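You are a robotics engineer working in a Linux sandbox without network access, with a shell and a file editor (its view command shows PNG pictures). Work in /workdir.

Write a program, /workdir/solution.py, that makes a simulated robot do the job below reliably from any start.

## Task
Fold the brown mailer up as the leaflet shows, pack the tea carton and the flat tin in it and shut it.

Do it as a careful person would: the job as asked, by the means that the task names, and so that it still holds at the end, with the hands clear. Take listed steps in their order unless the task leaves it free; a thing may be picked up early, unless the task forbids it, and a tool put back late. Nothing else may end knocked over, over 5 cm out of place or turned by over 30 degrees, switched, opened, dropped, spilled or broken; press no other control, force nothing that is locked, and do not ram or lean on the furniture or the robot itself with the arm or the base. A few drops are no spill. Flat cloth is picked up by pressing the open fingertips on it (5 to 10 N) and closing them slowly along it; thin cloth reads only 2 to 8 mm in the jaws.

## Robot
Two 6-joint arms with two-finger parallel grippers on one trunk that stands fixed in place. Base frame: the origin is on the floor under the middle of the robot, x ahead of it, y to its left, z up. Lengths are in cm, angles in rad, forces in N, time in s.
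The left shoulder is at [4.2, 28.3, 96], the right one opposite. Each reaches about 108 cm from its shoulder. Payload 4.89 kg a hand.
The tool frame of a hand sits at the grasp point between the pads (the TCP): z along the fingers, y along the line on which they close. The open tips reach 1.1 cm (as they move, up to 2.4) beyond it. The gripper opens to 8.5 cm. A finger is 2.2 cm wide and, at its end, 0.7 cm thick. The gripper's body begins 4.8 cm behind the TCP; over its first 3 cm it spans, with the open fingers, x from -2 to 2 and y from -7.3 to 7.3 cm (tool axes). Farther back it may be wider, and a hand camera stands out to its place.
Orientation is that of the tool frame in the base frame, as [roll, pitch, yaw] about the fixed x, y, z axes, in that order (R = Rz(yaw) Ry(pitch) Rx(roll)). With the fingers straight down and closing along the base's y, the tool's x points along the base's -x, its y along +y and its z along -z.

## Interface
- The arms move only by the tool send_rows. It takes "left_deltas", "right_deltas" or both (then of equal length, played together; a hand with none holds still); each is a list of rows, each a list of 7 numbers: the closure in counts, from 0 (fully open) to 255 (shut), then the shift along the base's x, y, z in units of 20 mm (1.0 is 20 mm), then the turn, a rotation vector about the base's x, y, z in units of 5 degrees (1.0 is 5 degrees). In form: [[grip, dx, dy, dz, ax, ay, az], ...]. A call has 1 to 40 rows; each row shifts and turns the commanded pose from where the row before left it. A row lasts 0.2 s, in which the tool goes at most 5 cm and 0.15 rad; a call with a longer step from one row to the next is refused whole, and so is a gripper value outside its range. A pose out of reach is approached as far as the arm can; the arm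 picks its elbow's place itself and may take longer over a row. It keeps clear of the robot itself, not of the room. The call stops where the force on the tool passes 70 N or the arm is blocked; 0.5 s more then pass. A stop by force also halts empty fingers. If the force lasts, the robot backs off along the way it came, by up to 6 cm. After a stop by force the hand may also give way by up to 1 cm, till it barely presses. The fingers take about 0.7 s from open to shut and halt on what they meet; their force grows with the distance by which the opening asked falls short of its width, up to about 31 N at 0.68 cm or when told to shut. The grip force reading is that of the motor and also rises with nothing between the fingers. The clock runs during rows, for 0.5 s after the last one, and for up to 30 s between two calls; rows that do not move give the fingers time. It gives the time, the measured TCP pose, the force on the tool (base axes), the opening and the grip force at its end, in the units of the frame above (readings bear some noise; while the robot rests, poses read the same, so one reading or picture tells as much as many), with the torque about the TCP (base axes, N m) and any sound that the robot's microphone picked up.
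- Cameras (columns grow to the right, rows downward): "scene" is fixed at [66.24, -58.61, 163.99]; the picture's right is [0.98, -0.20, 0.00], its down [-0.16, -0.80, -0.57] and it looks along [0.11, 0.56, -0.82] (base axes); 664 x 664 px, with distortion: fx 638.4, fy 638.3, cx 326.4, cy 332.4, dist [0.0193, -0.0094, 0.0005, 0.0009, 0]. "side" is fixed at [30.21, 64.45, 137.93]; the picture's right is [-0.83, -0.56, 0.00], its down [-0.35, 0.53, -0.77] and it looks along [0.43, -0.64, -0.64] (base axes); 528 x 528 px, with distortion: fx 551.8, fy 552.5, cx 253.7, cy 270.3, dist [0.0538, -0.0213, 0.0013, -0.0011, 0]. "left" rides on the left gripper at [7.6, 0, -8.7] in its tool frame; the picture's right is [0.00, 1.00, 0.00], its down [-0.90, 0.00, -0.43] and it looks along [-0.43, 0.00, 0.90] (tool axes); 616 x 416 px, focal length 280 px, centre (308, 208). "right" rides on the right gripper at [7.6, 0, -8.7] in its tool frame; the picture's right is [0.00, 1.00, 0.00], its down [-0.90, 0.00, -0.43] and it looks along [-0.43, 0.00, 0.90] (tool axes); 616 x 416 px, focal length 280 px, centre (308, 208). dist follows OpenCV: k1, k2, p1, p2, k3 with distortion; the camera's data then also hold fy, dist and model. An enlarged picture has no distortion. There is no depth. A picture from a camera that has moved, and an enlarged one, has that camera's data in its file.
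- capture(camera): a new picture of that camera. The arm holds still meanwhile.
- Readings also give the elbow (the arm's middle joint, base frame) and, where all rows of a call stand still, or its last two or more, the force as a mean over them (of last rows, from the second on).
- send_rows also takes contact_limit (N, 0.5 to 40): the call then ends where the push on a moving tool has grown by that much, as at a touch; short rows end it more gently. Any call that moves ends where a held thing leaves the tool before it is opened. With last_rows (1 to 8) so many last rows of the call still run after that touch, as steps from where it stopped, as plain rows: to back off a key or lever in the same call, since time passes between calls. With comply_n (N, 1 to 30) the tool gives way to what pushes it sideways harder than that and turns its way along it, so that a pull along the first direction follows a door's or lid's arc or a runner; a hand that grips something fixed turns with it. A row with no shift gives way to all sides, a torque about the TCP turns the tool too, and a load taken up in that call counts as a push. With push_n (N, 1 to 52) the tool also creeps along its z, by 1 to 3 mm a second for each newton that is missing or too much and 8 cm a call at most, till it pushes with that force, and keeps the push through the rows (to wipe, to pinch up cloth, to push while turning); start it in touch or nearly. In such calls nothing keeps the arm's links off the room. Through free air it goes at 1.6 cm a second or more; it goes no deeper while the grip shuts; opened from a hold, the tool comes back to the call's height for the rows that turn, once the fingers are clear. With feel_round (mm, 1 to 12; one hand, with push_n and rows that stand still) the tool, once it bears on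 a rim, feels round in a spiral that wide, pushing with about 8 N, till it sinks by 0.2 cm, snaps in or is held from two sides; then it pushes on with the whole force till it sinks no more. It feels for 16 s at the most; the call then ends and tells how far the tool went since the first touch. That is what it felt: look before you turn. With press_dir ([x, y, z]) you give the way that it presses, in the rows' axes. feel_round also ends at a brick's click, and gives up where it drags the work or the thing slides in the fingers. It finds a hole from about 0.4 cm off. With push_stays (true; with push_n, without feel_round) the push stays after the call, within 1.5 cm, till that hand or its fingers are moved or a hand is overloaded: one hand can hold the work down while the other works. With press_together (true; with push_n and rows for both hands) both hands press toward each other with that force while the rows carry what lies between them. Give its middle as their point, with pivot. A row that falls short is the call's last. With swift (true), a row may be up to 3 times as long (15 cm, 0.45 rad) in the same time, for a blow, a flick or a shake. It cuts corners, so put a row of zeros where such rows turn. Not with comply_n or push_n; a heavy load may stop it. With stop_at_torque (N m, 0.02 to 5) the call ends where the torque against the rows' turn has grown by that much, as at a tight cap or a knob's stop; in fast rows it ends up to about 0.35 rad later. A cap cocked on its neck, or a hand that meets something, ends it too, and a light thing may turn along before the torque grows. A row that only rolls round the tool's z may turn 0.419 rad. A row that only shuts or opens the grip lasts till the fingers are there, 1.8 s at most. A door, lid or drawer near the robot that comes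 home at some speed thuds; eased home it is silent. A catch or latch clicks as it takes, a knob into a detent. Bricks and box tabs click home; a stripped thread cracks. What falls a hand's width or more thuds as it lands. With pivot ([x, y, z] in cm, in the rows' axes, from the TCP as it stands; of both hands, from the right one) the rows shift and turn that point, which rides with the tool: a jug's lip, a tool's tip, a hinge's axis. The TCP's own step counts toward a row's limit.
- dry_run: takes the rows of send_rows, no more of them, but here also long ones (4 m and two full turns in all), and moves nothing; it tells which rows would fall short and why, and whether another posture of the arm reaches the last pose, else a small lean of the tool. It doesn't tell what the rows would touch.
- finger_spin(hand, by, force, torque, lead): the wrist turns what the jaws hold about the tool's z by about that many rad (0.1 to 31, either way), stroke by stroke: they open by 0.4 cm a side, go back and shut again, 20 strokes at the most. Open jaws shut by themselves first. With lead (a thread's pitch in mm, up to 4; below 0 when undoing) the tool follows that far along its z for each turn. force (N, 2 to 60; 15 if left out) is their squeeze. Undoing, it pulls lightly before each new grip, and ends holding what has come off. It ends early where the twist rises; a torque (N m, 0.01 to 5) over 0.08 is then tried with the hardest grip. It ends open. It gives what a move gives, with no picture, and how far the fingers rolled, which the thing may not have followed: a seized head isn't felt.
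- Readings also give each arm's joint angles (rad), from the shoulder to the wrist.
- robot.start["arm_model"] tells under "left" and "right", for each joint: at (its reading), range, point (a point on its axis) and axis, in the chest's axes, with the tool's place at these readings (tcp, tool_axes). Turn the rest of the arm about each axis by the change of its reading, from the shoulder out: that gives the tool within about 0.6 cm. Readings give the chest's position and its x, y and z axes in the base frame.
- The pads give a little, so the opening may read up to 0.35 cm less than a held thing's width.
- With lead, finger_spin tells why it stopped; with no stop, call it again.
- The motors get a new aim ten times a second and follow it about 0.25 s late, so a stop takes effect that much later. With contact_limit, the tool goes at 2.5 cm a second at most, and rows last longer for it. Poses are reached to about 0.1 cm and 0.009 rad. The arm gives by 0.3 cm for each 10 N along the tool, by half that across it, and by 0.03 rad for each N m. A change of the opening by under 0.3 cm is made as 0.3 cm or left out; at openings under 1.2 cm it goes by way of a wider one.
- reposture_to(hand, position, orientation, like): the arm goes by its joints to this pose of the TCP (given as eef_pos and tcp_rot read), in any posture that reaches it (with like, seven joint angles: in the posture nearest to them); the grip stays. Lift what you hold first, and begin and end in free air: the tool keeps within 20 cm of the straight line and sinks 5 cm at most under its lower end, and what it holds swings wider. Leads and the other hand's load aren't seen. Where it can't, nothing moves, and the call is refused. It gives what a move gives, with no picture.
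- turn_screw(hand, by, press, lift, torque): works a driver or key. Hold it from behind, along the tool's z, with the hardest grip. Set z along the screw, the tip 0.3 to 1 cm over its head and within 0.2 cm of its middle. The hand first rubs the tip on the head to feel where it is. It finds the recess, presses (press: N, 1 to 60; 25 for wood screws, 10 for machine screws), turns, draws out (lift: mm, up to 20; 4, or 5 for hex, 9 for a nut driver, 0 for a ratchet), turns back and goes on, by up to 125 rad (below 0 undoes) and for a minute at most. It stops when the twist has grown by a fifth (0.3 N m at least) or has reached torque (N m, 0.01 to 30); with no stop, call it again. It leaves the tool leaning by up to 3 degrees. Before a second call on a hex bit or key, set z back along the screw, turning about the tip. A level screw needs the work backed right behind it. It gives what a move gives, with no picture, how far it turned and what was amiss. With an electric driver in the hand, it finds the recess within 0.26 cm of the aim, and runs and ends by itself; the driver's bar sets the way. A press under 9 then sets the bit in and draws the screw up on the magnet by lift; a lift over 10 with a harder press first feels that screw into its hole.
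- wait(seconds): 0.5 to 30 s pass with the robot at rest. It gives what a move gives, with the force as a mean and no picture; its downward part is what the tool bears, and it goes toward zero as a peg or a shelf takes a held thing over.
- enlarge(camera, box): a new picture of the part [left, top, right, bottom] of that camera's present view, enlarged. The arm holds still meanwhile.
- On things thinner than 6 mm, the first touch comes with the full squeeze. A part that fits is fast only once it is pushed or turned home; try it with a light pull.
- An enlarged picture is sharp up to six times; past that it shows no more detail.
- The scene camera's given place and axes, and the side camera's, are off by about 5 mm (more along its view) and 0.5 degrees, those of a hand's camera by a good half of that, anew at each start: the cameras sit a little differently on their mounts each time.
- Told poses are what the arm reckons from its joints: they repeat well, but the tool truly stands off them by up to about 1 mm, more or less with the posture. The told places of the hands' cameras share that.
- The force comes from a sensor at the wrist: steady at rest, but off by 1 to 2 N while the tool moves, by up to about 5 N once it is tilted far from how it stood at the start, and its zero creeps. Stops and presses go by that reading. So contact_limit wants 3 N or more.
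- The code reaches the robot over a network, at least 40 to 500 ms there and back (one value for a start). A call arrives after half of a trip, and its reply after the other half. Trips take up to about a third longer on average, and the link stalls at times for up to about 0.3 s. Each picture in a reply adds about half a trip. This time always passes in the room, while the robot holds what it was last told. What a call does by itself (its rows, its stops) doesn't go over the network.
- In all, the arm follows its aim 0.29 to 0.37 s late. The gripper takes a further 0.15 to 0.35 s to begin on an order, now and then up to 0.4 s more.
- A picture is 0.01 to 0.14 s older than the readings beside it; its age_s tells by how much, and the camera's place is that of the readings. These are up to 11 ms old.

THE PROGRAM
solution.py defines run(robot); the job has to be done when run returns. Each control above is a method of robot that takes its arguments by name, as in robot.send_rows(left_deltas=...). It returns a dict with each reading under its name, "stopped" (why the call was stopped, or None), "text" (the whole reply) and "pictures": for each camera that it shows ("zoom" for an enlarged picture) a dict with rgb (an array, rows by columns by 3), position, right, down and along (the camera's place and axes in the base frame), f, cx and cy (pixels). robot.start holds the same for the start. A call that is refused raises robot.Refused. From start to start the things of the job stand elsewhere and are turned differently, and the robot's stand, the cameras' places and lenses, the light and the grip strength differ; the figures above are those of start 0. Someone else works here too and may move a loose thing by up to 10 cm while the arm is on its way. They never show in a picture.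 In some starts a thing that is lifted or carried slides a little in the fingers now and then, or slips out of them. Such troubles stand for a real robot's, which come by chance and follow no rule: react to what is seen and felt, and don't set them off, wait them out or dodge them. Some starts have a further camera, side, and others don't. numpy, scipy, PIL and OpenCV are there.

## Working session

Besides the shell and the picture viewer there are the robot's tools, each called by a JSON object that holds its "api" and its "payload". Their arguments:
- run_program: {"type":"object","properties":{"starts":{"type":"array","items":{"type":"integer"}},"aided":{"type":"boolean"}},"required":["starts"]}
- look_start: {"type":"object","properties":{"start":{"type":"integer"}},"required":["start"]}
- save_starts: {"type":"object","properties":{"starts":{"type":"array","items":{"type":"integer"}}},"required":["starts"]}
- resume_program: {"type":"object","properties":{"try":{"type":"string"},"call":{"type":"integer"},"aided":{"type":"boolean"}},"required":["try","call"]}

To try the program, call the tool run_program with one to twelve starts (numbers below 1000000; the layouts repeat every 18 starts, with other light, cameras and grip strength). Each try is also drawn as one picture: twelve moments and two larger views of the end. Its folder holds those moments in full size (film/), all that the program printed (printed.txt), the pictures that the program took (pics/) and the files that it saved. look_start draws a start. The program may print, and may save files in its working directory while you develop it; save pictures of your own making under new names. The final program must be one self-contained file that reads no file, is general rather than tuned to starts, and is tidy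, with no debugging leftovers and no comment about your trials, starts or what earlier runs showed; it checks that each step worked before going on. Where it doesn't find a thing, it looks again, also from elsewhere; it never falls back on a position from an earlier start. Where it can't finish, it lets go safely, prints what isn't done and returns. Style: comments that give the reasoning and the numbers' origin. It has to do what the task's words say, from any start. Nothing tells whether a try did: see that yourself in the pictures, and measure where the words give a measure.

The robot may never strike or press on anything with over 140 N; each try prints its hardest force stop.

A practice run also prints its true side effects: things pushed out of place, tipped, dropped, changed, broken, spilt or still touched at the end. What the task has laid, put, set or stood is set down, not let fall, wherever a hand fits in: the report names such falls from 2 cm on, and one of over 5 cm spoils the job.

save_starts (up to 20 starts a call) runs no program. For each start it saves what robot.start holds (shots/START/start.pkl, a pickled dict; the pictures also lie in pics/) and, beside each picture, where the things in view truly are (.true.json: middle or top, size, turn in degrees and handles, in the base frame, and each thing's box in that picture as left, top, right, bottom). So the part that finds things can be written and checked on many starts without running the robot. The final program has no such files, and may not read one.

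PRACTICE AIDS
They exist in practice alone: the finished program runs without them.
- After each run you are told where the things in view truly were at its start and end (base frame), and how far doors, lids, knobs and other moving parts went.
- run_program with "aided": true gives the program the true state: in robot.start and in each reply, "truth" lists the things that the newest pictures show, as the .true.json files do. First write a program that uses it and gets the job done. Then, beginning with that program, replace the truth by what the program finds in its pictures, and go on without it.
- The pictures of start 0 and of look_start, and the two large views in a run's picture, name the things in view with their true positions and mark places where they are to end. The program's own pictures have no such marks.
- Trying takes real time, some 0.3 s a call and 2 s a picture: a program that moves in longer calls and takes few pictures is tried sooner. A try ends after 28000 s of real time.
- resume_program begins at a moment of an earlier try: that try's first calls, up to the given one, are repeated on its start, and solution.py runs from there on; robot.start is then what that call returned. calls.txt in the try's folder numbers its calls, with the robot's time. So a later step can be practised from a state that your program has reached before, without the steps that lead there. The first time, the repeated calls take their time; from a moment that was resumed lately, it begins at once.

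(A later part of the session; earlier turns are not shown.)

{"api": "run_program", "payload": {"starts": [1000,1001,1002,1003,1004,1005,1006,1007,1008,1009,1010,1011]}}

```text
start 1000: the program ran to its end; ended at 706 s after 305 calls; force stops 0; side effects: none; picture: runs/034_start1000/film.png
truly, at the start (base frame, cm): brown mailer middle [44.9, -6.5, 74.1], turned -63.0 degrees; tea carton middle [42.6, 29.5, 75.0], turned -48.0 degrees; brown mailer inside top [45.3, -6.4, 74.3], turned -63.0 degrees; flat tin middle [47.2, -34.6, 74.9], turned -121.0 degrees; brown mailer left lid wing middle [55.7, 10.4, 74.1], turned to 0.0 degrees (shut 90.0, open 0.0); brown mailer left back ear middle [47.5, 7.3, 74.1], turned to 0.0 degrees (shut 90.0, open 0.0); brown mailer lid middle [60.3, 1.2, 74.1], turned to -0.0 degrees (shut 90.0, open 0.0); brown mailer back wall middle [52.7, -2.6, 74.1], turned to -0.0 degrees (shut 90.0, open 0.0); brown mailer tuck flap middle [67.6, 4.9, 74.1], turned to -0.0 degrees (shut 90.0, open 0.0); brown mailer left outer wall middle [39.4, 4.4, 74.1], turned to -0.0 degrees (shut 90.0, open 0.0); brown mailer left wall top middle [37.8, 7.5, 74.1], turned to 0.0 degrees (shut 90.0, open 0.0); brown mailer left inner wall middle [36.3, 10.6, 74.1], turned to 0.0 degrees (shut 90.0, open 0.0); brown mailer right lid wing middle [65.0, -7.9, 74.1], turned to 0.0 degrees (shut 90.0, open 0.0); brown mailer right inner wall middle [53.6, -23.7, 74.1], turned to 0.0 degrees (shut 90.0, open 0.0); brown mailer right wall top middle [52.0, -20.6, 74.1], turned to 0.0 degrees (shut 90.0, open 0.0); brown mailer right back ear middle [57.6, -12.7, 74.1], turned to 0.0 degrees (shut 90.0, open 0.0)
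truly, at the end (base frame, cm): brown mailer middle [54.5, -2.1, 74.1], turned -89.0 degrees; tea carton middle [54.6, -1.5, 75.3], turned -87.0 degrees; brown mailer inside top [54.9, -2.1, 74.3], turned -89.0 degrees; flat tin middle [55.2, -2.0, 77.2], turned -178.0 degrees; brown mailer right wall top middle [54.7, -10.9, 80.5], turned to 88.9 degrees (shut 90.0, open 0.0); brown mailer right outer wall middle [54.7, -11.2, 77.3], turned to 89.6 degrees (shut 90.0, open 0.0); brown mailer right back ear middle [57.7, -10.8, 77.1], turned to 89.5 degrees (shut 90.0, open 0.0); brown mailer right lid wing middle [54.8, -10.0, 77.9], turned to 90.5 degrees (shut 90.0, open 0.0); brown mailer right inner wall middle [54.7, -10.5, 77.4], turned to 90.5 degrees (shut 90.0, open 0.0); brown mailer right front ear middle [51.6, -10.9, 77.2], turned to 89.5 degrees (shut 90.0, open 0.0); brown mailer left wall top middle [54.3, 6.7, 80.5], turned to 88.5 degrees (shut 90.0, open 0.0); brown mailer left outer wall middle [54.2, 7.0, 77.3], turned to 89.6 degrees (shut 90.0, open 0.0); brown mailer left back ear middle [57.3, 6.7, 77.1], turned to 89.5 degrees (shut 90.0, open 0.0); brown mailer left inner wall middle [54.3, 6.3, 77.4], turned to 90.8 degrees (shut 90.0, open 0.0); brown mailer left lid wing middle [54.4, 5.8, 77.9], turned to 90.4 degrees (shut 90.0, open 0.0); green t-shirt middle [66.7, 55.2, 77.7], its own corners (two of the hem, then the upper outer ends) [[65.7, 46.9, 74.2], [63.9, 55.9, 74.2], [76.8, 56.9, 74.1], [59.2, 49.5, 74.1]], the middle of its top edge [73.6, 64.0, 74.7], 17% lying open
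truly, parts that move: brown mailer left lid wing turns from 90 (shut) to 0 (open) degrees: 0 at the start, 0 to 157.1 on the way, 90.4 at the end; brown mailer left back ear turns from 90 (shut) to 0 (open) degrees: 0 at the start, -33.6 to 145.8 on the way, 89.5 at the end; brown mailer lid turns from 90 (shut) to 0 (open) degrees: -0 at the start, -4.7 to 91.5 on the way, 91.5 at the end; brown mailer back wall turns from 90 (shut) to 0 (open) degrees: -0 at the start, -0 to 149.6 on the way, 91 at the end; brown mailer tuck flap turns from 90 (shut) to 0 (open) degrees: -0 at the start, -0 to 107.3 on the way, 88.1 at the end; brown mailer left outer wall turns from 90 (shut) to 0 (open) degrees: -0 at the start, -0.3 to 90.4 on the way, 89.6 at the end; brown mailer left wall top turns from 90 (shut) to 0 (open) degrees: 0 at the start, -0.5 to 99.2 on the way, 88.5 at the end; brown mailer left inner wall turns from 90 (shut) to 0 (open) degrees: 0 at the start, 0 to 106.5 on the way, 90.8 at the end
The mailer is folded, packed and shut.

start 1001: the program ran to its end; ended at 761 s after 317 calls; force stops 0; side effects: none; picture: runs/034_start1001/film.png
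truly, at the start (base frame, cm): brown mailer middle [58.9, -9.8, 74.1], turned -83.0 degrees; tea carton middle [68.1, 33.9, 75.0], turned 32.0 degrees; brown mailer inside top [59.3, -9.7, 74.3], turned -83.0 degrees; flat tin middle [63.4, -38.1, 74.9], turned 90.0 degrees; brown mailer right front ear middle [51.8, -21.9, 74.1], turned to -0.0 degrees (shut 90.0, open 0.0); brown mailer right inner wall middle [61.3, -28.8, 74.1], turned to 0.0 degrees (shut 90.0, open 0.0); brown mailer right wall top middle [60.9, -25.4, 74.1], turned to 0.0 degrees (shut 90.0, open 0.0); brown mailer right outer wall middle [60.5, -21.9, 74.1], turned to -0.0 degrees (shut 90.0, open 0.0); brown mailer left inner wall middle [56.5, 9.3, 74.1], turned to 0.0 degrees (shut 90.0, open 0.0); brown mailer front wall middle [50.3, -10.8, 74.1], turned to -0.0 degrees (shut 90.0, open 0.0); brown mailer right back ear middle [68.8, -19.8, 74.1], turned to 0.0 degrees (shut 90.0, open 0.0); brown mailer left wall top middle [56.9, 5.9, 74.1], turned to 0.0 degrees (shut 90.0, open 0.0); brown mailer left outer wall middle [57.4, 2.4, 74.1], turned to -0.0 degrees (shut 90.0, open 0.0); brown mailer left back ear middle [66.0, 2.4, 74.1], turned to 0.0 degrees (shut 90.0, open 0.0); brown mailer left lid wing middle [74.8, 2.6, 74.1], turned to 0.0 degrees (shut 90.0, open 0.0); brown mailer left front ear middle [49.0, 0.3, 74.1], turned to -0.0 degrees (shut 90.0, open 0.0)
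truly, at the end (base frame, cm): brown mailer middle [59.0, 0.1, 74.1], turned -88.0 degrees; tea carton middle [59.1, 0.9, 75.3], turned -87.0 degrees; brown mailer inside top [59.4, 0.2, 74.3], turned -88.0 degrees; flat tin middle [59.4, 0.4, 77.2], turned 3.0 degrees; brown mailer left wall top middle [58.6, 8.9, 80.5], turned to 89.0 degrees (shut 90.0, open 0.0); brown mailer right wall top middle [59.4, -8.6, 80.5], turned to 87.7 degrees (shut 90.0, open 0.0); brown mailer left outer wall middle [58.6, 9.2, 77.3], turned to 89.6 degrees (shut 90.0, open 0.0); brown mailer right outer wall middle [59.4, -8.9, 77.3], turned to 89.6 degrees (shut 90.0, open 0.0); brown mailer left back ear middle [61.7, 9.0, 77.1], turned to 89.5 degrees (shut 90.0, open 0.0); brown mailer left lid wing middle [58.8, 8.1, 77.9], turned to 90.4 degrees (shut 90.0, open 0.0); brown mailer left inner wall middle [58.7, 8.5, 77.4], turned to 90.3 degrees (shut 90.0, open 0.0); brown mailer right front ear middle [56.2, -8.7, 77.2], turned to 89.5 degrees (shut 90.0, open 0.0); brown mailer right inner wall middle [59.4, -8.2, 77.4], turned to 91.7 degrees (shut 90.0, open 0.0); brown mailer right lid wing middle [59.4, -7.8, 77.9], turned to 90.4 degrees (shut 90.0, open 0.0); brown mailer right back ear middle [62.4, -8.5, 77.1], turned to 89.5 degrees (shut 90.0, open 0.0); brown mailer left front ear middle [55.5, 8.8, 77.2], turned to 89.5 degrees (shut 90.0, open 0.0)
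truly, parts that move: brown mailer right front ear turns from 90 (shut) to 0 (open) degrees: -0 at the start, -34.4 to 148.2 on the way, 89.5 at the end; brown mailer right inner wall turns from 90 (shut) to 0 (open) degrees: 0 at the start, 0 to 109.2 on the way, 91.7 at the end; brown mailer right wall top turns from 90 (shut) to 0 (open) degrees: 0 at the start, -0.5 to 99.2 on the way, 87.7 at the end; brown mailer right outer wall turns from 90 (shut) to 0 (open) degrees: -0 at the start, -0 to 90.4 on the way, 89.6 at the end; brown mailer left inner wall turns from 90 (shut) to 0 (open) degrees: 0 at the start, 0 to 108.4 on the way, 90.3 at the end; brown mailer front wall turns from 90 (shut) to 0 (open) degrees: -0 at the start, -3 to 150 on the way, 89.3 at the end; brown mailer right back ear turns from 90 (shut) to 0 (open) degrees: 0 at the start, -36.4 to 151.8 on the way, 89.5 at the end; brown mailer left wall top turns from 90 (shut) to 0 (open) degrees: 0 at the start, -0.5 to 99.1 on the way, 89 at the end
The mailer is folded, packed and shut.

start 1002: the program ran to its end; ended at 697 s after 305 calls; force stops 0; side effects: none; picture: runs/034_start1002/film.png
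truly, at the start (base frame, cm): brown mailer middle [34.8, 2.5, 74.1], turned -75.0 degrees; tea carton middle [39.2, 34.6, 75.0], turned -67.0 degrees; brown mailer inside top [35.2, 2.6, 74.3], turned -75.0 degrees; flat tin middle [36.4, -29.6, 74.9], turned -66.0 degrees; brown mailer right back ear middle [45.9, -6.2, 74.1], turned to 0.0 degrees (shut 90.0, open 0.0); brown mailer right lid wing middle [54.1, -3.1, 74.1], turned to 0.0 degrees (shut 90.0, open 0.0); brown mailer right inner wall middle [39.7, -16.1, 74.1], turned to 0.0 degrees (shut 90.0, open 0.0); brown mailer right wall top middle [38.8, -12.7, 74.1], turned to 0.0 degrees (shut 90.0, open 0.0); mailer leaflet middle [75.4, 1.7, 87.3], turned -81.0 degrees; brown mailer right outer wall middle [37.9, -9.4, 74.1], turned to -0.0 degrees (shut 90.0, open 0.0); brown mailer tuck flap middle [59.4, 9.0, 74.1], turned to -0.0 degrees (shut 90.0, open 0.0); brown mailer left lid wing middle [48.9, 16.8, 74.1], turned to 0.0 degrees (shut 90.0, open 0.0); brown mailer lid middle [51.5, 6.9, 74.1], turned to -0.0 degrees (shut 90.0, open 0.0); brown mailer back wall middle [43.2, 4.7, 74.1], turned to -0.0 degrees (shut 90.0, open 0.0); brown mailer right front ear middle [29.4, -10.5, 74.1], turned to -0.0 degrees (shut 90.0, open 0.0); brown mailer left back ear middle [40.2, 15.5, 74.1], turned to 0.0 degrees (shut 90.0, open 0.0)
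truly, at the end (base frame, cm): brown mailer middle [44.4, 2.1, 74.1], turned -88.0 degrees; tea carton middle [44.3, 2.9, 75.3], turned -86.0 degrees; brown mailer inside top [44.8, 2.1, 74.3], turned -88.0 degrees; flat tin middle [45.2, 2.3, 77.2], turned -178.0 degrees; brown mailer left wall top middle [44.1, 10.9, 80.4], turned to 91.5 degrees (shut 90.0, open 0.0); brown mailer left back ear middle [47.1, 11.0, 77.1], turned to 89.5 degrees (shut 90.0, open 0.0); brown mailer left outer wall middle [44.0, 11.2, 77.3], turned to 89.6 degrees (shut 90.0, open 0.0); brown mailer left lid wing middle [44.2, 10.1, 77.9], turned to 89.3 degrees (shut 90.0, open 0.0); brown mailer left inner wall middle [44.1, 10.5, 77.3], turned to 87.8 degrees (shut 90.0, open 0.0); brown mailer left front ear middle [40.9, 10.7, 77.2], turned to 89.5 degrees (shut 90.0, open 0.0); brown mailer right wall top middle [44.8, -6.7, 80.5], turned to 89.3 degrees (shut 90.0, open 0.0); brown mailer right outer wall middle [44.8, -7.0, 77.3], turned to 89.6 degrees (shut 90.0, open 0.0); brown mailer right back ear middle [47.8, -6.5, 77.1], turned to 89.5 degrees (shut 90.0, open 0.0); brown mailer right inner wall middle [44.8, -6.3, 77.4], turned to 90.1 degrees (shut 90.0, open 0.0); brown mailer right lid wing middle [44.9, -5.8, 77.9], turned to 91.7 degrees (shut 90.0, open 0.0); brown mailer right front ear middle [41.7, -6.8, 77.2], turned to 89.5 degrees (shut 90.0, open 0.0)
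truly, parts that move: brown mailer right back ear turns from 90 (shut) to 0 (open) degrees: 0 at the start, -35.1 to 156 on the way, 89.5 at the end; brown mailer right lid wing turns from 90 (shut) to 0 (open) degrees: 0 at the start, 0 to 158.9 on the way, 91.7 at the end; brown mailer right inner wall turns from 90 (shut) to 0 (open) degrees: 0 at the start, 0 to 109.7 on the way, 90.1 at the end; brown mailer right wall top turns from 90 (shut) to 0 (open) degrees: 0 at the start, -0.5 to 93.8 on the way, 89.3 at the end; brown mailer right outer wall turns from 90 (shut) to 0 (open) degrees: -0 at the start, -0 to 90.7 on the way, 89.6 at the end; brown mailer tuck flap turns from 90 (shut) to 0 (open) degrees: -0 at the start, -0 to 110.9 on the way, 88.3 at the end; brown mailer left lid wing turns from 90 (shut) to 0 (open) degrees: 0 at the start, 0 to 155.3 on the way, 89.3 at the end; brown mailer lid turns from 90 (shut) to 0 (open) degrees: -0 at the start, -3.4 to 91.3 on the way, 91.3 at the end
The mailer is folded, packed and shut.

start 1003: the program ran to its end; ended at 742 s after 309 calls; force stops 0; side effects: none; picture: runs/034_start1003/film.png
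truly, at the start (base frame, cm): brown mailer middle [37.8, -13.1, 74.1], turned -113.0 degrees; tea carton middle [37.0, 27.4, 75.0], turned -23.0 degrees; brown mailer inside top [38.1, -13.2, 74.3], turned -113.0 degrees; flat tin middle [43.2, -38.3, 74.9], turned 48.0 degrees; brown mailer left inner wall middle [45.2, 4.6, 74.1], turned to 0.0 degrees (shut 90.0, open 0.0); brown mailer left wall top middle [43.9, 1.4, 74.1], turned to 0.0 degrees (shut 90.0, open 0.0); brown mailer right lid wing middle [49.7, -29.3, 74.1], turned to 0.0 degrees (shut 90.0, open 0.0); brown mailer left back ear middle [50.0, -6.1, 74.1], turned to 0.0 degrees (shut 90.0, open 0.0); brown mailer left outer wall middle [42.5, -1.8, 74.1], turned to -0.0 degrees (shut 90.0, open 0.0); mailer leaflet middle [80.3, -4.9, 87.3], turned -94.0 degrees; brown mailer right back ear middle [41.3, -26.7, 74.1], turned to 0.0 degrees (shut 90.0, open 0.0); brown mailer left lid wing middle [57.7, -10.3, 74.1], turned to 0.0 degrees (shut 90.0, open 0.0); brown mailer left front ear middle [34.2, 0.6, 74.1], turned to -0.0 degrees (shut 90.0, open 0.0); brown mailer right inner wall middle [30.3, -30.7, 74.1], turned to 0.0 degrees (shut 90.0, open 0.0); brown mailer tuck flap middle [61.2, -23.0, 74.1], turned to -0.0 degrees (shut 90.0, open 0.0); brown mailer right wall top middle [31.7, -27.6, 74.1], turned to 0.0 degrees (shut 90.0, open 0.0)
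truly, at the end (base frame, cm): brown mailer middle [47.3, -5.4, 74.1], turned -91.0 degrees; tea carton middle [47.5, -4.2, 75.3], turned 91.0 degrees; brown mailer inside top [47.7, -5.4, 74.3], turned -91.0 degrees; flat tin middle [47.6, -5.3, 77.2], turned -1.0 degrees; brown mailer right wall top middle [47.2, -14.1, 80.4], turned to 92.3 degrees (shut 90.0, open 0.0); brown mailer right back ear middle [50.2, -14.2, 77.1], turned to 89.5 degrees (shut 90.0, open 0.0); brown mailer right outer wall middle [47.1, -14.5, 77.3], turned to 89.6 degrees (shut 90.0, open 0.0); brown mailer right lid wing middle [47.3, -13.2, 77.9], turned to 93.4 degrees (shut 90.0, open 0.0); brown mailer right inner wall middle [47.2, -13.7, 77.3], turned to 87.1 degrees (shut 90.0, open 0.0); brown mailer right front ear middle [44.0, -14.1, 77.2], turned to 89.5 degrees (shut 90.0, open 0.0); green t-shirt middle [61.7, 50.3, 77.7], its own corners (two of the hem, then the upper outer ends) [[60.7, 41.9, 74.2], [58.9, 51.0, 74.2], [71.8, 51.9, 74.1], [54.2, 44.5, 74.1]], the middle of its top edge [68.6, 59.1, 74.7], 17% lying open; brown mailer lid middle [47.4, -5.4, 80.2], turned to 91.4 degrees (shut 90.0, open 0.0); brown mailer back wall middle [52.8, -5.5, 77.3], turned to 91.0 degrees (shut 90.0, open 0.0); brown mailer left wall top middle [47.5, 3.4, 80.4], turned to 90.5 degrees (shut 90.0, open 0.0); brown mailer tuck flap middle [42.0, -5.3, 77.2], turned to 88.2 degrees (shut 90.0, open 0.0); brown mailer front wall middle [41.7, -5.2, 77.3], turned to 89.3 degrees (shut 90.0, open 0.0)
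truly, parts that move: brown mailer left inner wall turns from 90 (shut) to 0 (open) degrees: 0 at the start, 0 to 109.5 on the way, 88.8 at the end; brown mailer left wall top turns from 90 (shut) to 0 (open) degrees: 0 at the start, -0.5 to 99.2 on the way, 90.5 at the end; brown mailer right lid wing turns from 90 (shut) to 0 (open) degrees: 0 at the start, 0 to 160.5 on the way, 93.4 at the end; brown mailer left back ear turns from 90 (shut) to 0 (open) degrees: 0 at the start, -33.5 to 149 on the way, 89.5 at the end; brown mailer left outer wall turns from 90 (shut) to 0 (open) degrees: -0 at the start, -0 to 90.4 on the way, 89.6 at the end; brown mailer right back ear turns from 90 (shut) to 0 (open) degrees: 0 at the start, -33.5 to 149.3 on the way, 89.5 at the end; brown mailer left lid wing turns from 90 (shut) to 0 (open) degrees: 0 at the start, 0 to 157.2 on the way, 90.7 at the end; brown mailer left front ear turns from 90 (shut) to 0 (open) degrees: -0 at the start, -33.8 to 146.5 on the way, 89.5 at the end
The mailer is folded, packed and shut.

start 1004: the program ran to its end; ended at 824 s after 356 calls; force stops 0; side effects: none; picture: runs/034_start1004/film.png
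truly, at the start (base frame, cm): brown mailer middle [60.4, -0.8, 74.1], turned -125.0 degrees; tea carton middle [62.3, 36.8, 75.0], turned -163.0 degrees; brown mailer inside top [60.8, -1.0, 74.3], turned -125.0 degrees; flat tin middle [63.2, -33.3, 74.9], turned 107.0 degrees; brown mailer right lid wing middle [68.7, -19.1, 74.1], turned to 0.0 degrees (shut 90.0, open 0.0); brown mailer right back ear middle [61.0, -14.8, 74.1], turned to 0.0 degrees (shut 90.0, open 0.0); brown mailer left front ear middle [59.9, 13.3, 74.1], turned to -0.0 degrees (shut 90.0, open 0.0); brown mailer right inner wall middle [49.4, -16.4, 74.1], turned to 0.0 degrees (shut 90.0, open 0.0); brown mailer right wall top middle [51.4, -13.6, 74.1], turned to 0.0 degrees (shut 90.0, open 0.0); brown mailer right outer wall middle [53.4, -10.8, 74.1], turned to -0.0 degrees (shut 90.0, open 0.0); brown mailer lid middle [74.5, -10.7, 74.1], turned to -0.0 degrees (shut 90.0, open 0.0); brown mailer tuck flap middle [81.2, -15.4, 74.1], turned to -0.0 degrees (shut 90.0, open 0.0); brown mailer back wall middle [67.6, -5.8, 74.1], turned to -0.0 degrees (shut 90.0, open 0.0); brown mailer left wall top middle [69.5, 12.1, 74.1], turned to 0.0 degrees (shut 90.0, open 0.0); brown mailer left inner wall middle [71.5, 14.9, 74.1], turned to 0.0 degrees (shut 90.0, open 0.0); brown mailer left outer wall middle [67.5, 9.3, 74.1], turned to -0.0 degrees (shut 90.0, open 0.0)
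truly, at the end (base frame, cm): brown mailer middle [55.9, -0.3, 74.1], turned -89.0 degrees; tea carton middle [56.0, 0.5, 75.3], turned 92.0 degrees; brown mailer inside top [56.3, -0.3, 74.3], turned -89.0 degrees; flat tin middle [56.6, -0.3, 77.2], turned 1.0 degrees; brown mailer right wall top middle [56.1, -9.1, 80.5], turned to 89.7 degrees (shut 90.0, open 0.0); brown mailer left wall top middle [55.8, 8.5, 80.5], turned to 88.4 degrees (shut 90.0, open 0.0); brown mailer right outer wall middle [56.1, -9.4, 77.3], turned to 89.6 degrees (shut 90.0, open 0.0); brown mailer right back ear middle [59.1, -9.0, 77.1], turned to 89.5 degrees (shut 90.0, open 0.0); brown mailer right lid wing middle [56.2, -8.2, 77.9], turned to 90.4 degrees (shut 90.0, open 0.0); brown mailer right inner wall middle [56.1, -8.7, 77.4], turned to 89.6 degrees (shut 90.0, open 0.0); brown mailer left outer wall middle [55.8, 8.8, 77.3], turned to 89.6 degrees (shut 90.0, open 0.0); brown mailer left back ear middle [58.9, 8.5, 77.1], turned to 89.5 degrees (shut 90.0, open 0.0); brown mailer right front ear middle [52.9, -9.1, 77.2], turned to 89.5 degrees (shut 90.0, open 0.0); brown mailer left inner wall middle [55.8, 8.1, 77.4], turned to 90.9 degrees (shut 90.0, open 0.0); brown mailer left lid wing middle [56.0, 7.6, 77.9], turned to 91.6 degrees (shut 90.0, open 0.0); brown mailer left front ear middle [52.7, 8.4, 77.2], turned to 89.5 degrees (shut 90.0, open 0.0)
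truly, parts that move: brown mailer right lid wing turns from 90 (shut) to 0 (open) degrees: 0 at the start, 0 to 159 on the way, 90.4 at the end; brown mailer right back ear turns from 90 (shut) to 0 (open) degrees: 0 at the start, -39.4 to 151 on the way, 89.5 at the end; brown mailer left front ear turns from 90 (shut) to 0 (open) degrees: -0 at the start, -35.7 to 146 on the way, 89.5 at the end; brown mailer right inner wall turns from 90 (shut) to 0 (open) degrees: 0 at the start, 0 to 109.7 on the way, 89.6 at the end; brown mailer right wall top turns from 90 (shut) to 0 (open) degrees: 0 at the start, -0.5 to 99.3 on the way, 89.7 at the end; brown mailer right outer wall turns from 90 (shut) to 0 (open) degrees: -0 at the start, -0.3 to 90.4 on the way, 89.6 at the end; brown mailer lid turns from 90 (shut) to 0 (open) degrees: -0 at the start, -4.4 to 91.5 on the way, 91.5 at the end; brown mailer tuck flap turns from 90 (shut) to 0 (open) degrees: -0 at the start, -0 to 109.1 on the way, 88.1 at the end
roll_side: the right outer wall is at 52 degrees
lay_tea: the jaws are empty
The mailer is folded, packed and shut.

start 1005: the program ran to its end; ended at 692 s after 304 calls; force stops 0; side effects: none; picture: runs/034_start1005/film.png
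truly, at the start (base frame, cm): brown mailer middle [60.3, -3.0, 74.1], turned -99.0 degrees; tea carton middle [66.2, 34.7, 75.0], turned -158.0 degrees; brown mailer inside top [60.7, -3.1, 74.3], turned -99.0 degrees; flat tin middle [62.1, -36.3, 74.9], turned 176.0 degrees; brown mailer left inner wall middle [63.3, 15.9, 74.1], turned to 0.0 degrees (shut 90.0, open 0.0); brown mailer left wall top middle [62.8, 12.5, 74.1], turned to 0.0 degrees (shut 90.0, open 0.0); brown mailer right inner wall middle [57.2, -22.0, 74.1], turned to 0.0 degrees (shut 90.0, open 0.0); brown mailer left front ear middle [53.6, 9.4, 74.1], turned to -0.0 degrees (shut 90.0, open 0.0); brown mailer right wall top middle [57.8, -18.6, 74.1], turned to 0.0 degrees (shut 90.0, open 0.0); brown mailer left outer wall middle [62.2, 9.0, 74.1], turned to -0.0 degrees (shut 90.0, open 0.0); brown mailer right outer wall middle [58.3, -15.1, 74.1], turned to -0.0 degrees (shut 90.0, open 0.0); brown mailer right front ear middle [50.0, -12.7, 74.1], turned to -0.0 degrees (shut 90.0, open 0.0); brown mailer right back ear middle [66.9, -15.5, 74.1], turned to 0.0 degrees (shut 90.0, open 0.0); brown mailer left back ear middle [70.5, 6.6, 74.1], turned to 0.0 degrees (shut 90.0, open 0.0); brown mailer front wall middle [51.7, -1.7, 74.1], turned to 0.0 degrees (shut 90.0, open 0.0); brown mailer right lid wing middle [75.7, -15.9, 74.1], turned to 0.0 degrees (shut 90.0, open 0.0)
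truly, at the end (base frame, cm): brown mailer middle [58.1, -0.3, 74.1], turned -90.0 degrees; tea carton middle [58.6, 1.4, 75.3], turned 93.0 degrees; brown mailer inside top [58.5, -0.3, 74.3], turned -90.0 degrees; brown mailer right wall top middle [58.0, -9.1, 80.5], turned to 89.8 degrees (shut 90.0, open 0.0); brown mailer left wall top middle [58.2, 8.5, 80.5], turned to 87.1 degrees (shut 90.0, open 0.0); brown mailer right outer wall middle [58.0, -9.4, 77.3], turned to 89.6 degrees (shut 90.0, open 0.0); brown mailer right back ear middle [61.0, -9.1, 77.1], turned to 89.5 degrees (shut 90.0, open 0.0); brown mailer left outer wall middle [58.2, 8.8, 77.3], turned to 89.6 degrees (shut 90.0, open 0.0); brown mailer right lid wing middle [58.1, -8.3, 77.9], turned to 90.1 degrees (shut 90.0, open 0.0); brown mailer right inner wall middle [58.0, -8.7, 77.4], turned to 89.5 degrees (shut 90.0, open 0.0); brown mailer right front ear middle [54.9, -9.1, 77.2], turned to 89.5 degrees (shut 90.0, open 0.0); brown mailer left back ear middle [61.2, 8.4, 77.1], turned to 89.5 degrees (shut 90.0, open 0.0); brown mailer left lid wing middle [58.3, 7.7, 77.9], turned to 89.5 degrees (shut 90.0, open 0.0); brown mailer left inner wall middle [58.1, 8.1, 77.4], turned to 92.2 degrees (shut 90.0, open 0.0); brown mailer left front ear middle [55.0, 8.5, 77.2], turned to 89.5 degrees (shut 90.0, open 0.0); brown mailer lid middle [58.1, -0.3, 80.2], turned to 91.3 degrees (shut 90.0, open 0.0)
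truly, parts that move: brown mailer left inner wall turns from 90 (shut) to 0 (open) degrees: 0 at the start, 0 to 109 on the way, 92.2 at the end; brown mailer left wall top turns from 90 (shut) to 0 (open) degrees: 0 at the start, -0.4 to 98.9 on the way, 87.1 at the end; brown mailer right inner wall turns from 90 (shut) to 0 (open) degrees: 0 at the start, 0 to 107.3 on the way, 89.5 at the end; brown mailer left front ear turns from 90 (shut) to 0 (open) degrees: -0 at the start, -43.4 to 142.7 on the way, 89.5 at the end; brown mailer right wall top turns from 90 (shut) to 0 (open) degrees: 0 at the start, -0.5 to 99.5 on the way, 89.8 at the end; brown mailer left outer wall turns from 90 (shut) to 0 (open) degrees: -0 at the start, -0 to 90.4 on the way, 89.6 at the end; brown mailer right outer wall turns from 90 (shut) to 0 (open) degrees: -0 at the start, -0.6 to 90.4 on the way, 89.6 at the end; brown mailer right front ear turns from 90 (shut) to 0 (open) degrees: -0 at the start, -43.4 to 147.9 on the way, 89.5 at the end
The mailer is folded, packed and shut.

start 1006: the program ran to its end; ended at 684 s after 309 calls; force stops 0; side effects: none; picture: runs/034_start1006/film.png
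truly, at the start (base frame, cm): brown mailer middle [35.0, -14.7, 74.1], turned -117.0 degrees; tea carton middle [36.0, 18.4, 75.0], turned -174.0 degrees; brown mailer inside top [35.4, -14.9, 74.3], turned -117.0 degrees; flat tin middle [36.7, -38.4, 74.9], turned -74.0 degrees; brown mailer right lid wing middle [45.8, -31.6, 74.1], turned to 0.0 degrees (shut 90.0, open 0.0); mailer leaflet middle [75.2, -10.9, 87.3], turned -91.0 degrees; brown mailer left back ear middle [47.7, -8.5, 74.1], turned to 0.0 degrees (shut 90.0, open 0.0); brown mailer left lid wing middle [55.1, -13.3, 74.1], turned to 0.0 degrees (shut 90.0, open 0.0); brown mailer left inner wall middle [43.6, 2.4, 74.1], turned to 0.0 degrees (shut 90.0, open 0.0); brown mailer right back ear middle [37.6, -28.5, 74.1], turned to 0.0 degrees (shut 90.0, open 0.0); brown mailer left wall top middle [42.1, -0.6, 74.1], turned to 0.0 degrees (shut 90.0, open 0.0); brown mailer left outer wall middle [40.5, -3.8, 74.1], turned to -0.0 degrees (shut 90.0, open 0.0); brown mailer tuck flap middle [57.7, -26.1, 74.1], turned to -0.0 degrees (shut 90.0, open 0.0); brown mailer lid middle [50.4, -22.5, 74.1], turned to -0.0 degrees (shut 90.0, open 0.0); brown mailer right inner wall middle [26.4, -31.8, 74.1], turned to 0.0 degrees (shut 90.0, open 0.0); brown mailer right wall top middle [27.9, -28.7, 74.1], turned to 0.0 degrees (shut 90.0, open 0.0)
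truly, at the end (base frame, cm): brown mailer middle [44.4, -9.4, 74.1], turned -90.0 degrees; tea carton middle [44.7, -8.3, 75.3], turned 92.0 degrees; brown mailer inside top [44.8, -9.4, 74.3], turned -90.0 degrees; flat tin middle [44.8, -9.4, 77.2], turned -179.0 degrees; brown mailer right wall top middle [44.4, -18.2, 80.4], turned to 92.1 degrees (shut 90.0, open 0.0); brown mailer right outer wall middle [44.4, -18.5, 77.3], turned to 89.6 degrees (shut 90.0, open 0.0); brown mailer right back ear middle [47.4, -18.2, 77.1], turned to 89.5 degrees (shut 90.0, open 0.0); brown mailer right lid wing middle [44.5, -17.4, 77.9], turned to 90.0 degrees (shut 90.0, open 0.0); brown mailer right inner wall middle [44.4, -17.8, 77.3], turned to 87.2 degrees (shut 90.0, open 0.0); brown mailer right front ear middle [41.3, -18.2, 77.2], turned to 89.5 degrees (shut 90.0, open 0.0); green t-shirt middle [56.7, 45.3, 77.7], its own corners (two of the hem, then the upper outer ends) [[55.7, 36.9, 74.2], [53.9, 46.0, 74.2], [66.8, 46.9, 74.1], [49.2, 39.5, 74.1]], the middle of its top edge [63.6, 54.1, 74.7], 17% lying open; brown mailer lid middle [44.4, -9.4, 80.2], turned to 91.3 degrees (shut 90.0, open 0.0); brown mailer back wall middle [49.9, -9.4, 77.3], turned to 91.1 degrees (shut 90.0, open 0.0); brown mailer tuck flap middle [39.1, -9.4, 77.2], turned to 88.3 degrees (shut 90.0, open 0.0); brown mailer front wall middle [38.8, -9.4, 77.3], turned to 89.2 degrees (shut 90.0, open 0.0); brown mailer left wall top middle [44.4, -0.7, 80.5], turned to 88.1 degrees (shut 90.0, open 0.0)
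truly, parts that move: brown mailer right lid wing turns from 90 (shut) to 0 (open) degrees: 0 at the start, 0 to 158.3 on the way, 90 at the end; brown mailer left back ear turns from 90 (shut) to 0 (open) degrees: 0 at the start, -30.5 to 151.6 on the way, 89.5 at the end; brown mailer left lid wing turns from 90 (shut) to 0 (open) degrees: 0 at the start, 0 to 157 on the way, 90.8 at the end; brown mailer left inner wall turns from 90 (shut) to 0 (open) degrees: 0 at the start, 0 to 108.3 on the way, 91.2 at the end; brown mailer right back ear turns from 90 (shut) to 0 (open) degrees: 0 at the start, -30.5 to 151.2 on the way, 89.5 at the end; brown mailer left wall top turns from 90 (shut) to 0 (open) degrees: 0 at the start, -0.5 to 99.3 on the way, 88.1 at the end; brown mailer left outer wall turns from 90 (shut) to 0 (open) degrees: -0 at the start, -0 to 90.4 on the way, 89.6 at the end; brown mailer tuck flap turns from 90 (shut) to 0 (open) degrees: -0 at the start, -0 to 112.9 on the way, 88.3 at the end
The mailer is folded, packed and shut.

start 1007: the program ran to its end; ended at 722 s after 305 calls; force stops 0; side effects: none; picture: runs/034_start1007/film.png
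truly, at the start (base frame, cm): brown mailer middle [39.4, -8.7, 74.1], turned -94.0 degrees; tea carton middle [40.4, 21.2, 75.0], turned -5.0 degrees; brown mailer inside top [39.8, -8.7, 74.3], turned -94.0 degrees; flat tin middle [43.0, -38.4, 74.9], turned -167.0 degrees; brown mailer left lid wing middle [57.3, 0.5, 74.1], turned to 0.0 degrees (shut 90.0, open 0.0); mailer leaflet middle [80.5, -4.4, 87.3], turned -82.0 degrees; brown mailer left back ear middle [48.7, 2.0, 74.1], turned to 0.0 degrees (shut 90.0, open 0.0); brown mailer right inner wall middle [38.2, -27.8, 74.1], turned to 0.0 degrees (shut 90.0, open 0.0); brown mailer right back ear middle [47.3, -20.4, 74.1], turned to 0.0 degrees (shut 90.0, open 0.0); brown mailer right lid wing middle [56.0, -20.0, 74.1], turned to 0.0 degrees (shut 90.0, open 0.0); brown mailer right wall top middle [38.5, -24.4, 74.1], turned to 0.0 degrees (shut 90.0, open 0.0); brown mailer lid middle [56.7, -9.8, 74.1], turned to -0.0 degrees (shut 90.0, open 0.0); brown mailer tuck flap middle [64.8, -10.3, 74.1], turned to -0.0 degrees (shut 90.0, open 0.0); brown mailer right outer wall middle [38.7, -20.9, 74.1], turned to -0.0 degrees (shut 90.0, open 0.0); brown mailer left wall top middle [40.4, 7.0, 74.1], turned to 0.0 degrees (shut 90.0, open 0.0); brown mailer left inner wall middle [40.7, 10.4, 74.1], turned to 0.0 degrees (shut 90.0, open 0.0)
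truly, at the end (base frame, cm): brown mailer middle [48.7, -8.7, 74.1], turned -92.0 degrees; tea carton middle [49.3, -7.6, 75.3], turned -90.0 degrees; brown mailer inside top [49.1, -8.7, 74.3], turned -92.0 degrees; brown mailer right wall top middle [48.5, -17.4, 80.4], turned to 92.4 degrees (shut 90.0, open 0.0); brown mailer right back ear middle [51.5, -17.5, 77.1], turned to 89.5 degrees (shut 90.0, open 0.0); brown mailer right outer wall middle [48.4, -17.8, 77.3], turned to 89.6 degrees (shut 90.0, open 0.0); brown mailer right lid wing middle [48.6, -16.6, 77.9], turned to 91.3 degrees (shut 90.0, open 0.0); brown mailer right inner wall middle [48.5, -17.1, 77.3], turned to 86.9 degrees (shut 90.0, open 0.0); brown mailer lid middle [48.7, -8.7, 80.2], turned to 91.4 degrees (shut 90.0, open 0.0); green t-shirt middle [61.7, 50.3, 77.7], its own corners (two of the hem, then the upper outer ends) [[60.7, 41.9, 74.2], [58.9, 51.0, 74.2], [71.8, 51.9, 74.1], [54.2, 44.5, 74.1]], the middle of its top edge [68.6, 59.1, 74.7], 17% lying open; brown mailer back wall middle [54.2, -8.8, 77.3], turned to 91.1 degrees (shut 90.0, open 0.0); brown mailer tuck flap middle [43.4, -8.5, 77.2], turned to 88.2 degrees (shut 90.0, open 0.0); brown mailer front wall middle [43.1, -8.5, 77.3], turned to 89.3 degrees (shut 90.0, open 0.0); brown mailer left wall top middle [49.0, 0.1, 80.5], turned to 89.7 degrees (shut 90.0, open 0.0); brown mailer left lid wing middle [49.1, -0.7, 77.9], turned to 89.3 degrees (shut 90.0, open 0.0); brown mailer left outer wall middle [49.0, 0.4, 77.3], turned to 89.6 degrees (shut 90.0, open 0.0)
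truly, parts that move: brown mailer left lid wing turns from 90 (shut) to 0 (open) degrees: 0 at the start, 0 to 155.1 on the way, 89.3 at the end; brown mailer left back ear turns from 90 (shut) to 0 (open) degrees: 0 at the start, -36 to 153.7 on the way, 89.5 at the end; brown mailer right inner wall turns from 90 (shut) to 0 (open) degrees: 0 at the start, 0 to 109.5 on the way, 86.9 at the end; brown mailer right back ear turns from 90 (shut) to 0 (open) degrees: 0 at the start, -36 to 149.8 on the way, 89.5 at the end; brown mailer right lid wing turns from 90 (shut) to 0 (open) degrees: 0 at the start, 0 to 157.2 on the way, 91.3 at the end; brown mailer right wall top turns from 90 (shut) to 0 (open) degrees: 0 at the start, -0.6 to 99.2 on the way, 92.4 at the end; brown mailer lid turns from 90 (shut) to 0 (open) degrees: -0 at the start, -5.9 to 91.4 on the way, 91.4 at the end; brown mailer tuck flap turns from 90 (shut) to 0 (open) degrees: -0 at the start, -0 to 108.3 on the way, 88.2 at the end
The mailer is folded, packed and shut.

start 1008: the program ran to its end; ended at 776 s after 304 calls; force stops 0; side effects: none; picture: runs/034_start1008/film.png
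truly, at the start (base frame, cm): brown mailer middle [70.8, -8.4, 74.1], turned -118.0 degrees; tea carton middle [76.5, 32.1, 75.0], turned 114.0 degrees; brown mailer inside top [71.2, -8.6, 74.3], turned -118.0 degrees; flat tin middle [72.8, -36.4, 74.9], turned -150.0 degrees; brown mailer right back ear middle [73.2, -22.3, 74.1], turned to 0.0 degrees (shut 90.0, open 0.0); brown mailer right lid wing middle [81.4, -25.5, 74.1], turned to 0.0 degrees (shut 90.0, open 0.0); brown mailer right inner wall middle [61.9, -25.4, 74.1], turned to 0.0 degrees (shut 90.0, open 0.0); brown mailer right wall top middle [63.5, -22.4, 74.1], turned to 0.0 degrees (shut 90.0, open 0.0); brown mailer right outer wall middle [65.1, -19.3, 74.1], turned to -0.0 degrees (shut 90.0, open 0.0); brown mailer back wall middle [78.5, -12.4, 74.1], turned to -0.0 degrees (shut 90.0, open 0.0); brown mailer lid middle [86.1, -16.4, 74.1], turned to -0.0 degrees (shut 90.0, open 0.0); brown mailer left inner wall middle [79.7, 8.6, 74.1], turned to 0.0 degrees (shut 90.0, open 0.0); brown mailer right front ear middle [58.0, -14.4, 74.1], turned to -0.0 degrees (shut 90.0, open 0.0); brown mailer left front ear middle [68.4, 5.5, 74.1], turned to -0.0 degrees (shut 90.0, open 0.0); brown mailer left wall top middle [78.1, 5.5, 74.1], turned to 0.0 degrees (shut 90.0, open 0.0); brown mailer tuck flap middle [93.3, -20.2, 74.1], turned to -0.0 degrees (shut 90.0, open 0.0)
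truly, at the end (base frame, cm): brown mailer middle [66.7, -0.4, 74.1], turned -92.0 degrees; tea carton middle [67.1, 0.6, 75.3], turned 89.0 degrees; brown mailer inside top [67.1, -0.4, 74.3], turned -92.0 degrees; flat tin middle [67.1, -0.2, 77.2], turned 178.0 degrees; brown mailer right wall top middle [66.4, -9.2, 80.5], turned to 88.7 degrees (shut 90.0, open 0.0); brown mailer left wall top middle [67.1, 8.3, 80.5], turned to 87.5 degrees (shut 90.0, open 0.0); brown mailer right front ear middle [63.2, -9.1, 77.2], turned to 89.5 degrees (shut 90.0, open 0.0); brown mailer right outer wall middle [66.4, -9.5, 77.3], turned to 89.6 degrees (shut 90.0, open 0.0); brown mailer left front ear middle [64.0, 8.5, 77.2], turned to 89.5 degrees (shut 90.0, open 0.0); brown mailer right inner wall middle [66.4, -8.8, 77.4], turned to 90.6 degrees (shut 90.0, open 0.0); brown mailer right lid wing middle [66.5, -8.3, 77.9], turned to 92.2 degrees (shut 90.0, open 0.0); brown mailer left outer wall middle [67.1, 8.7, 77.3], turned to 89.6 degrees (shut 90.0, open 0.0); brown mailer right back ear middle [69.4, -9.3, 77.1], turned to 89.5 degrees (shut 90.0, open 0.0); brown mailer left inner wall middle [67.1, 8.0, 77.4], turned to 91.9 degrees (shut 90.0, open 0.0); brown mailer left lid wing middle [67.2, 7.5, 77.9], turned to 90.4 degrees (shut 90.0, open 0.0); brown mailer left back ear middle [70.1, 8.2, 77.1], turned to 89.5 degrees (shut 90.0, open 0.0)
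truly, parts that move: brown mailer right back ear turns from 90 (shut) to 0 (open) degrees: 0 at the start, -34 to 150.3 on the way, 89.5 at the end; brown mailer right lid wing turns from 90 (shut) to 0 (open) degrees: 0 at the start, 0 to 159.1 on the way, 92.2 at the end; brown mailer right inner wall turns from 90 (shut) to 0 (open) degrees: 0 at the start, 0 to 107 on the way, 90.6 at the end; brown mailer right wall top turns from 90 (shut) to 0 (open) degrees: 0 at the start, -0.4 to 99.3 on the way, 88.7 at the end; brown mailer right outer wall turns from 90 (shut) to 0 (open) degrees: -0 at the start, -0.7 to 90.3 on the way, 89.6 at the end; brown mailer back wall turns from 90 (shut) to 0 (open) degrees: -0 at the start, -0 to 149.6 on the way, 91 at the end; brown mailer lid turns from 90 (shut) to 0 (open) degrees: -0 at the start, -5.2 to 91.5 on the way, 91.5 at the end; brown mailer left inner wall turns from 90 (shut) to 0 (open) degrees: 0 at the start, 0 to 109.6 on the way, 91.9 at the end
The mailer is folded, packed and shut.

start 1009: the program ran to its end; ended at 792 s after 325 calls; force stops 0; side effects: none; picture: runs/034_start1009/film.png
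truly, at the start (base frame, cm): brown mailer middle [55.7, 5.4, 74.1], turned -104.0 degrees; tea carton middle [60.5, 34.9, 75.0], turned 41.0 degrees; brown mailer inside top [56.0, 5.3, 74.3], turned -104.0 degrees; flat tin middle [60.0, -30.8, 74.9], turned 139.0 degrees; brown mailer left inner wall middle [60.3, 24.0, 74.1], turned to 0.0 degrees (shut 90.0, open 0.0); brown mailer left wall top middle [59.5, 20.6, 74.1], turned to 0.0 degrees (shut 90.0, open 0.0); brown mailer right back ear middle [61.2, -7.6, 74.1], turned to 0.0 degrees (shut 90.0, open 0.0); brown mailer right inner wall middle [51.0, -13.2, 74.1], turned to 0.0 degrees (shut 90.0, open 0.0); brown mailer right wall top middle [51.8, -9.9, 74.1], turned to 0.0 degrees (shut 90.0, open 0.0); brown mailer left outer wall middle [58.6, 17.2, 74.1], turned to -0.0 degrees (shut 90.0, open 0.0); brown mailer right outer wall middle [52.7, -6.5, 74.1], turned to -0.0 degrees (shut 90.0, open 0.0); brown mailer right lid wing middle [69.9, -8.8, 74.1], turned to 0.0 degrees (shut 90.0, open 0.0); brown mailer left back ear middle [66.7, 14.1, 74.1], turned to 0.0 degrees (shut 90.0, open 0.0); brown mailer left front ear middle [50.1, 18.3, 74.1], turned to -0.0 degrees (shut 90.0, open 0.0); brown mailer right front ear middle [44.6, -3.4, 74.1], turned to -0.0 degrees (shut 90.0, open 0.0); brown mailer back wall middle [64.1, 3.2, 74.1], turned to -0.0 degrees (shut 90.0, open 0.0)
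truly, at the end (base frame, cm): brown mailer middle [53.2, 0.5, 74.1], turned -92.0 degrees; tea carton middle [53.7, 1.2, 75.3], turned 90.0 degrees; brown mailer inside top [53.6, 0.5, 74.3], turned -92.0 degrees; flat tin middle [53.5, 0.4, 77.2], turned 178.0 degrees; brown mailer left wall top middle [53.6, 9.3, 80.5], turned to 89.1 degrees (shut 90.0, open 0.0); brown mailer right wall top middle [52.9, -8.3, 80.5], turned to 90.2 degrees (shut 90.0, open 0.0); brown mailer left outer wall middle [53.6, 9.6, 77.3], turned to 89.6 degrees (shut 90.0, open 0.0); brown mailer left back ear middle [56.6, 9.2, 77.1], turned to 89.5 degrees (shut 90.0, open 0.0); brown mailer left inner wall middle [53.6, 8.9, 77.4], turned to 90.3 degrees (shut 90.0, open 0.0); brown mailer left lid wing middle [53.7, 8.4, 77.9], turned to 92.5 degrees (shut 90.0, open 0.0); brown mailer left front ear middle [50.4, 9.4, 77.2], turned to 89.5 degrees (shut 90.0, open 0.0); brown mailer right back ear middle [56.0, -8.4, 77.1], turned to 89.5 degrees (shut 90.0, open 0.0); brown mailer right outer wall middle [52.9, -8.6, 77.3], turned to 89.6 degrees (shut 90.0, open 0.0); brown mailer right lid wing middle [53.1, -7.4, 77.9], turned to 90.8 degrees (shut 90.0, open 0.0); brown mailer right inner wall middle [52.9, -7.9, 77.4], turned to 89.2 degrees (shut 90.0, open 0.0); brown mailer right front ear middle [49.8, -8.1, 77.2], turned to 89.5 degrees (shut 90.0, open 0.0)
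truly, parts that move: brown mailer left inner wall turns from 90 (shut) to 0 (open) degrees: 0 at the start, 0 to 109 on the way, 90.3 at the end; brown mailer left wall top turns from 90 (shut) to 0 (open) degrees: 0 at the start, -0.4 to 98.8 on the way, 89.1 at the end; brown mailer right back ear turns from 90 (shut) to 0 (open) degrees: 0 at the start, -36.9 to 146.8 on the way, 89.5 at the end; brown mailer right inner wall turns from 90 (shut) to 0 (open) degrees: 0 at the start, 0 to 107.4 on the way, 89.2 at the end; brown mailer right wall top turns from 90 (shut) to 0 (open) degrees: 0 at the start, -0.5 to 99.1 on the way, 90.2 at the end; brown mailer left outer wall turns from 90 (shut) to 0 (open) degrees: -0 at the start, -0 to 90.1 on the way, 89.6 at the end; brown mailer right outer wall turns from 90 (shut) to 0 (open) degrees: -0 at the start, -0.1 to 90.3 on the way, 89.6 at the end; brown mailer right lid wing turns from 90 (shut) to 0 (open) degrees: 0 at the start, 0 to 163.6 on the way, 90.8 at the end
lay_tea: the tea carton has been moved
The mailer is folded, packed and shut.

start 1010: the program ran to its end; ended at 663 s after 307 calls; force stops 0; side effects: none; picture: runs/034_start1010/film.png
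truly, at the start (base frame, cm): brown mailer middle [38.3, -9.6, 74.1], turned -130.0 degrees; tea carton middle [42.1, 27.8, 75.0], turned 133.0 degrees; brown mailer inside top [38.6, -9.8, 74.3], turned -130.0 degrees; flat tin middle [36.6, -34.6, 74.9], turned -169.0 degrees; brown mailer right lid wing middle [44.9, -28.5, 74.1], turned to 0.0 degrees (shut 90.0, open 0.0); brown mailer tuck flap middle [57.8, -25.9, 74.1], turned to -0.0 degrees (shut 90.0, open 0.0); brown mailer left inner wall middle [50.6, 5.1, 74.1], turned to 0.0 degrees (shut 90.0, open 0.0); brown mailer lid middle [51.5, -20.6, 74.1], turned to -0.0 degrees (shut 90.0, open 0.0); brown mailer left wall top middle [48.4, 2.5, 74.1], turned to 0.0 degrees (shut 90.0, open 0.0); brown mailer left outer wall middle [46.2, -0.2, 74.1], turned to -0.0 degrees (shut 90.0, open 0.0); brown mailer right back ear middle [37.7, -23.6, 74.1], turned to 0.0 degrees (shut 90.0, open 0.0); brown mailer left front ear middle [38.9, 4.5, 74.1], turned to -0.0 degrees (shut 90.0, open 0.0); brown mailer left back ear middle [52.0, -6.5, 74.1], turned to 0.0 degrees (shut 90.0, open 0.0); mailer leaflet middle [79.3, -3.9, 87.3], turned -93.0 degrees; brown mailer back wall middle [45.0, -15.2, 74.1], turned to -0.0 degrees (shut 90.0, open 0.0); brown mailer left lid wing middle [58.1, -12.8, 74.1], turned to 0.0 degrees (shut 90.0, open 0.0)
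truly, at the end (base frame, cm): brown mailer middle [47.4, -4.2, 74.1], turned -89.0 degrees; tea carton middle [47.6, -3.1, 75.3], turned 92.0 degrees; brown mailer inside top [47.8, -4.2, 74.3], turned -89.0 degrees; flat tin middle [48.0, -4.0, 77.2], turned -179.0 degrees; brown mailer right wall top middle [47.5, -12.9, 80.5], turned to 90.1 degrees (shut 90.0, open 0.0); brown mailer right outer wall middle [47.5, -13.3, 77.3], turned to 89.6 degrees (shut 90.0, open 0.0); brown mailer right back ear middle [50.5, -12.9, 77.1], turned to 89.5 degrees (shut 90.0, open 0.0); brown mailer right lid wing middle [47.6, -12.1, 77.9], turned to 89.1 degrees (shut 90.0, open 0.0); brown mailer right inner wall middle [47.4, -12.5, 77.4], turned to 89.2 degrees (shut 90.0, open 0.0); brown mailer right front ear middle [44.3, -12.9, 77.2], turned to 89.5 degrees (shut 90.0, open 0.0); brown mailer left wall top middle [47.3, 4.6, 80.5], turned to 88.4 degrees (shut 90.0, open 0.0); brown mailer lid middle [47.4, -4.2, 80.2], turned to 91.3 degrees (shut 90.0, open 0.0); green t-shirt middle [61.7, 55.2, 77.7], its own corners (two of the hem, then the upper outer ends) [[60.7, 46.9, 74.2], [58.9, 55.9, 74.2], [71.8, 56.9, 74.1], [54.2, 49.5, 74.1]], the middle of its top edge [68.6, 64.0, 74.7], 17% lying open; brown mailer left outer wall middle [47.3, 4.9, 77.3], turned to 89.6 degrees (shut 90.0, open 0.0); brown mailer left back ear middle [50.3, 4.6, 77.1], turned to 89.5 degrees (shut 90.0, open 0.0); brown mailer back wall middle [52.9, -4.1, 77.3], turned to 91.2 degrees (shut 90.0, open 0.0)
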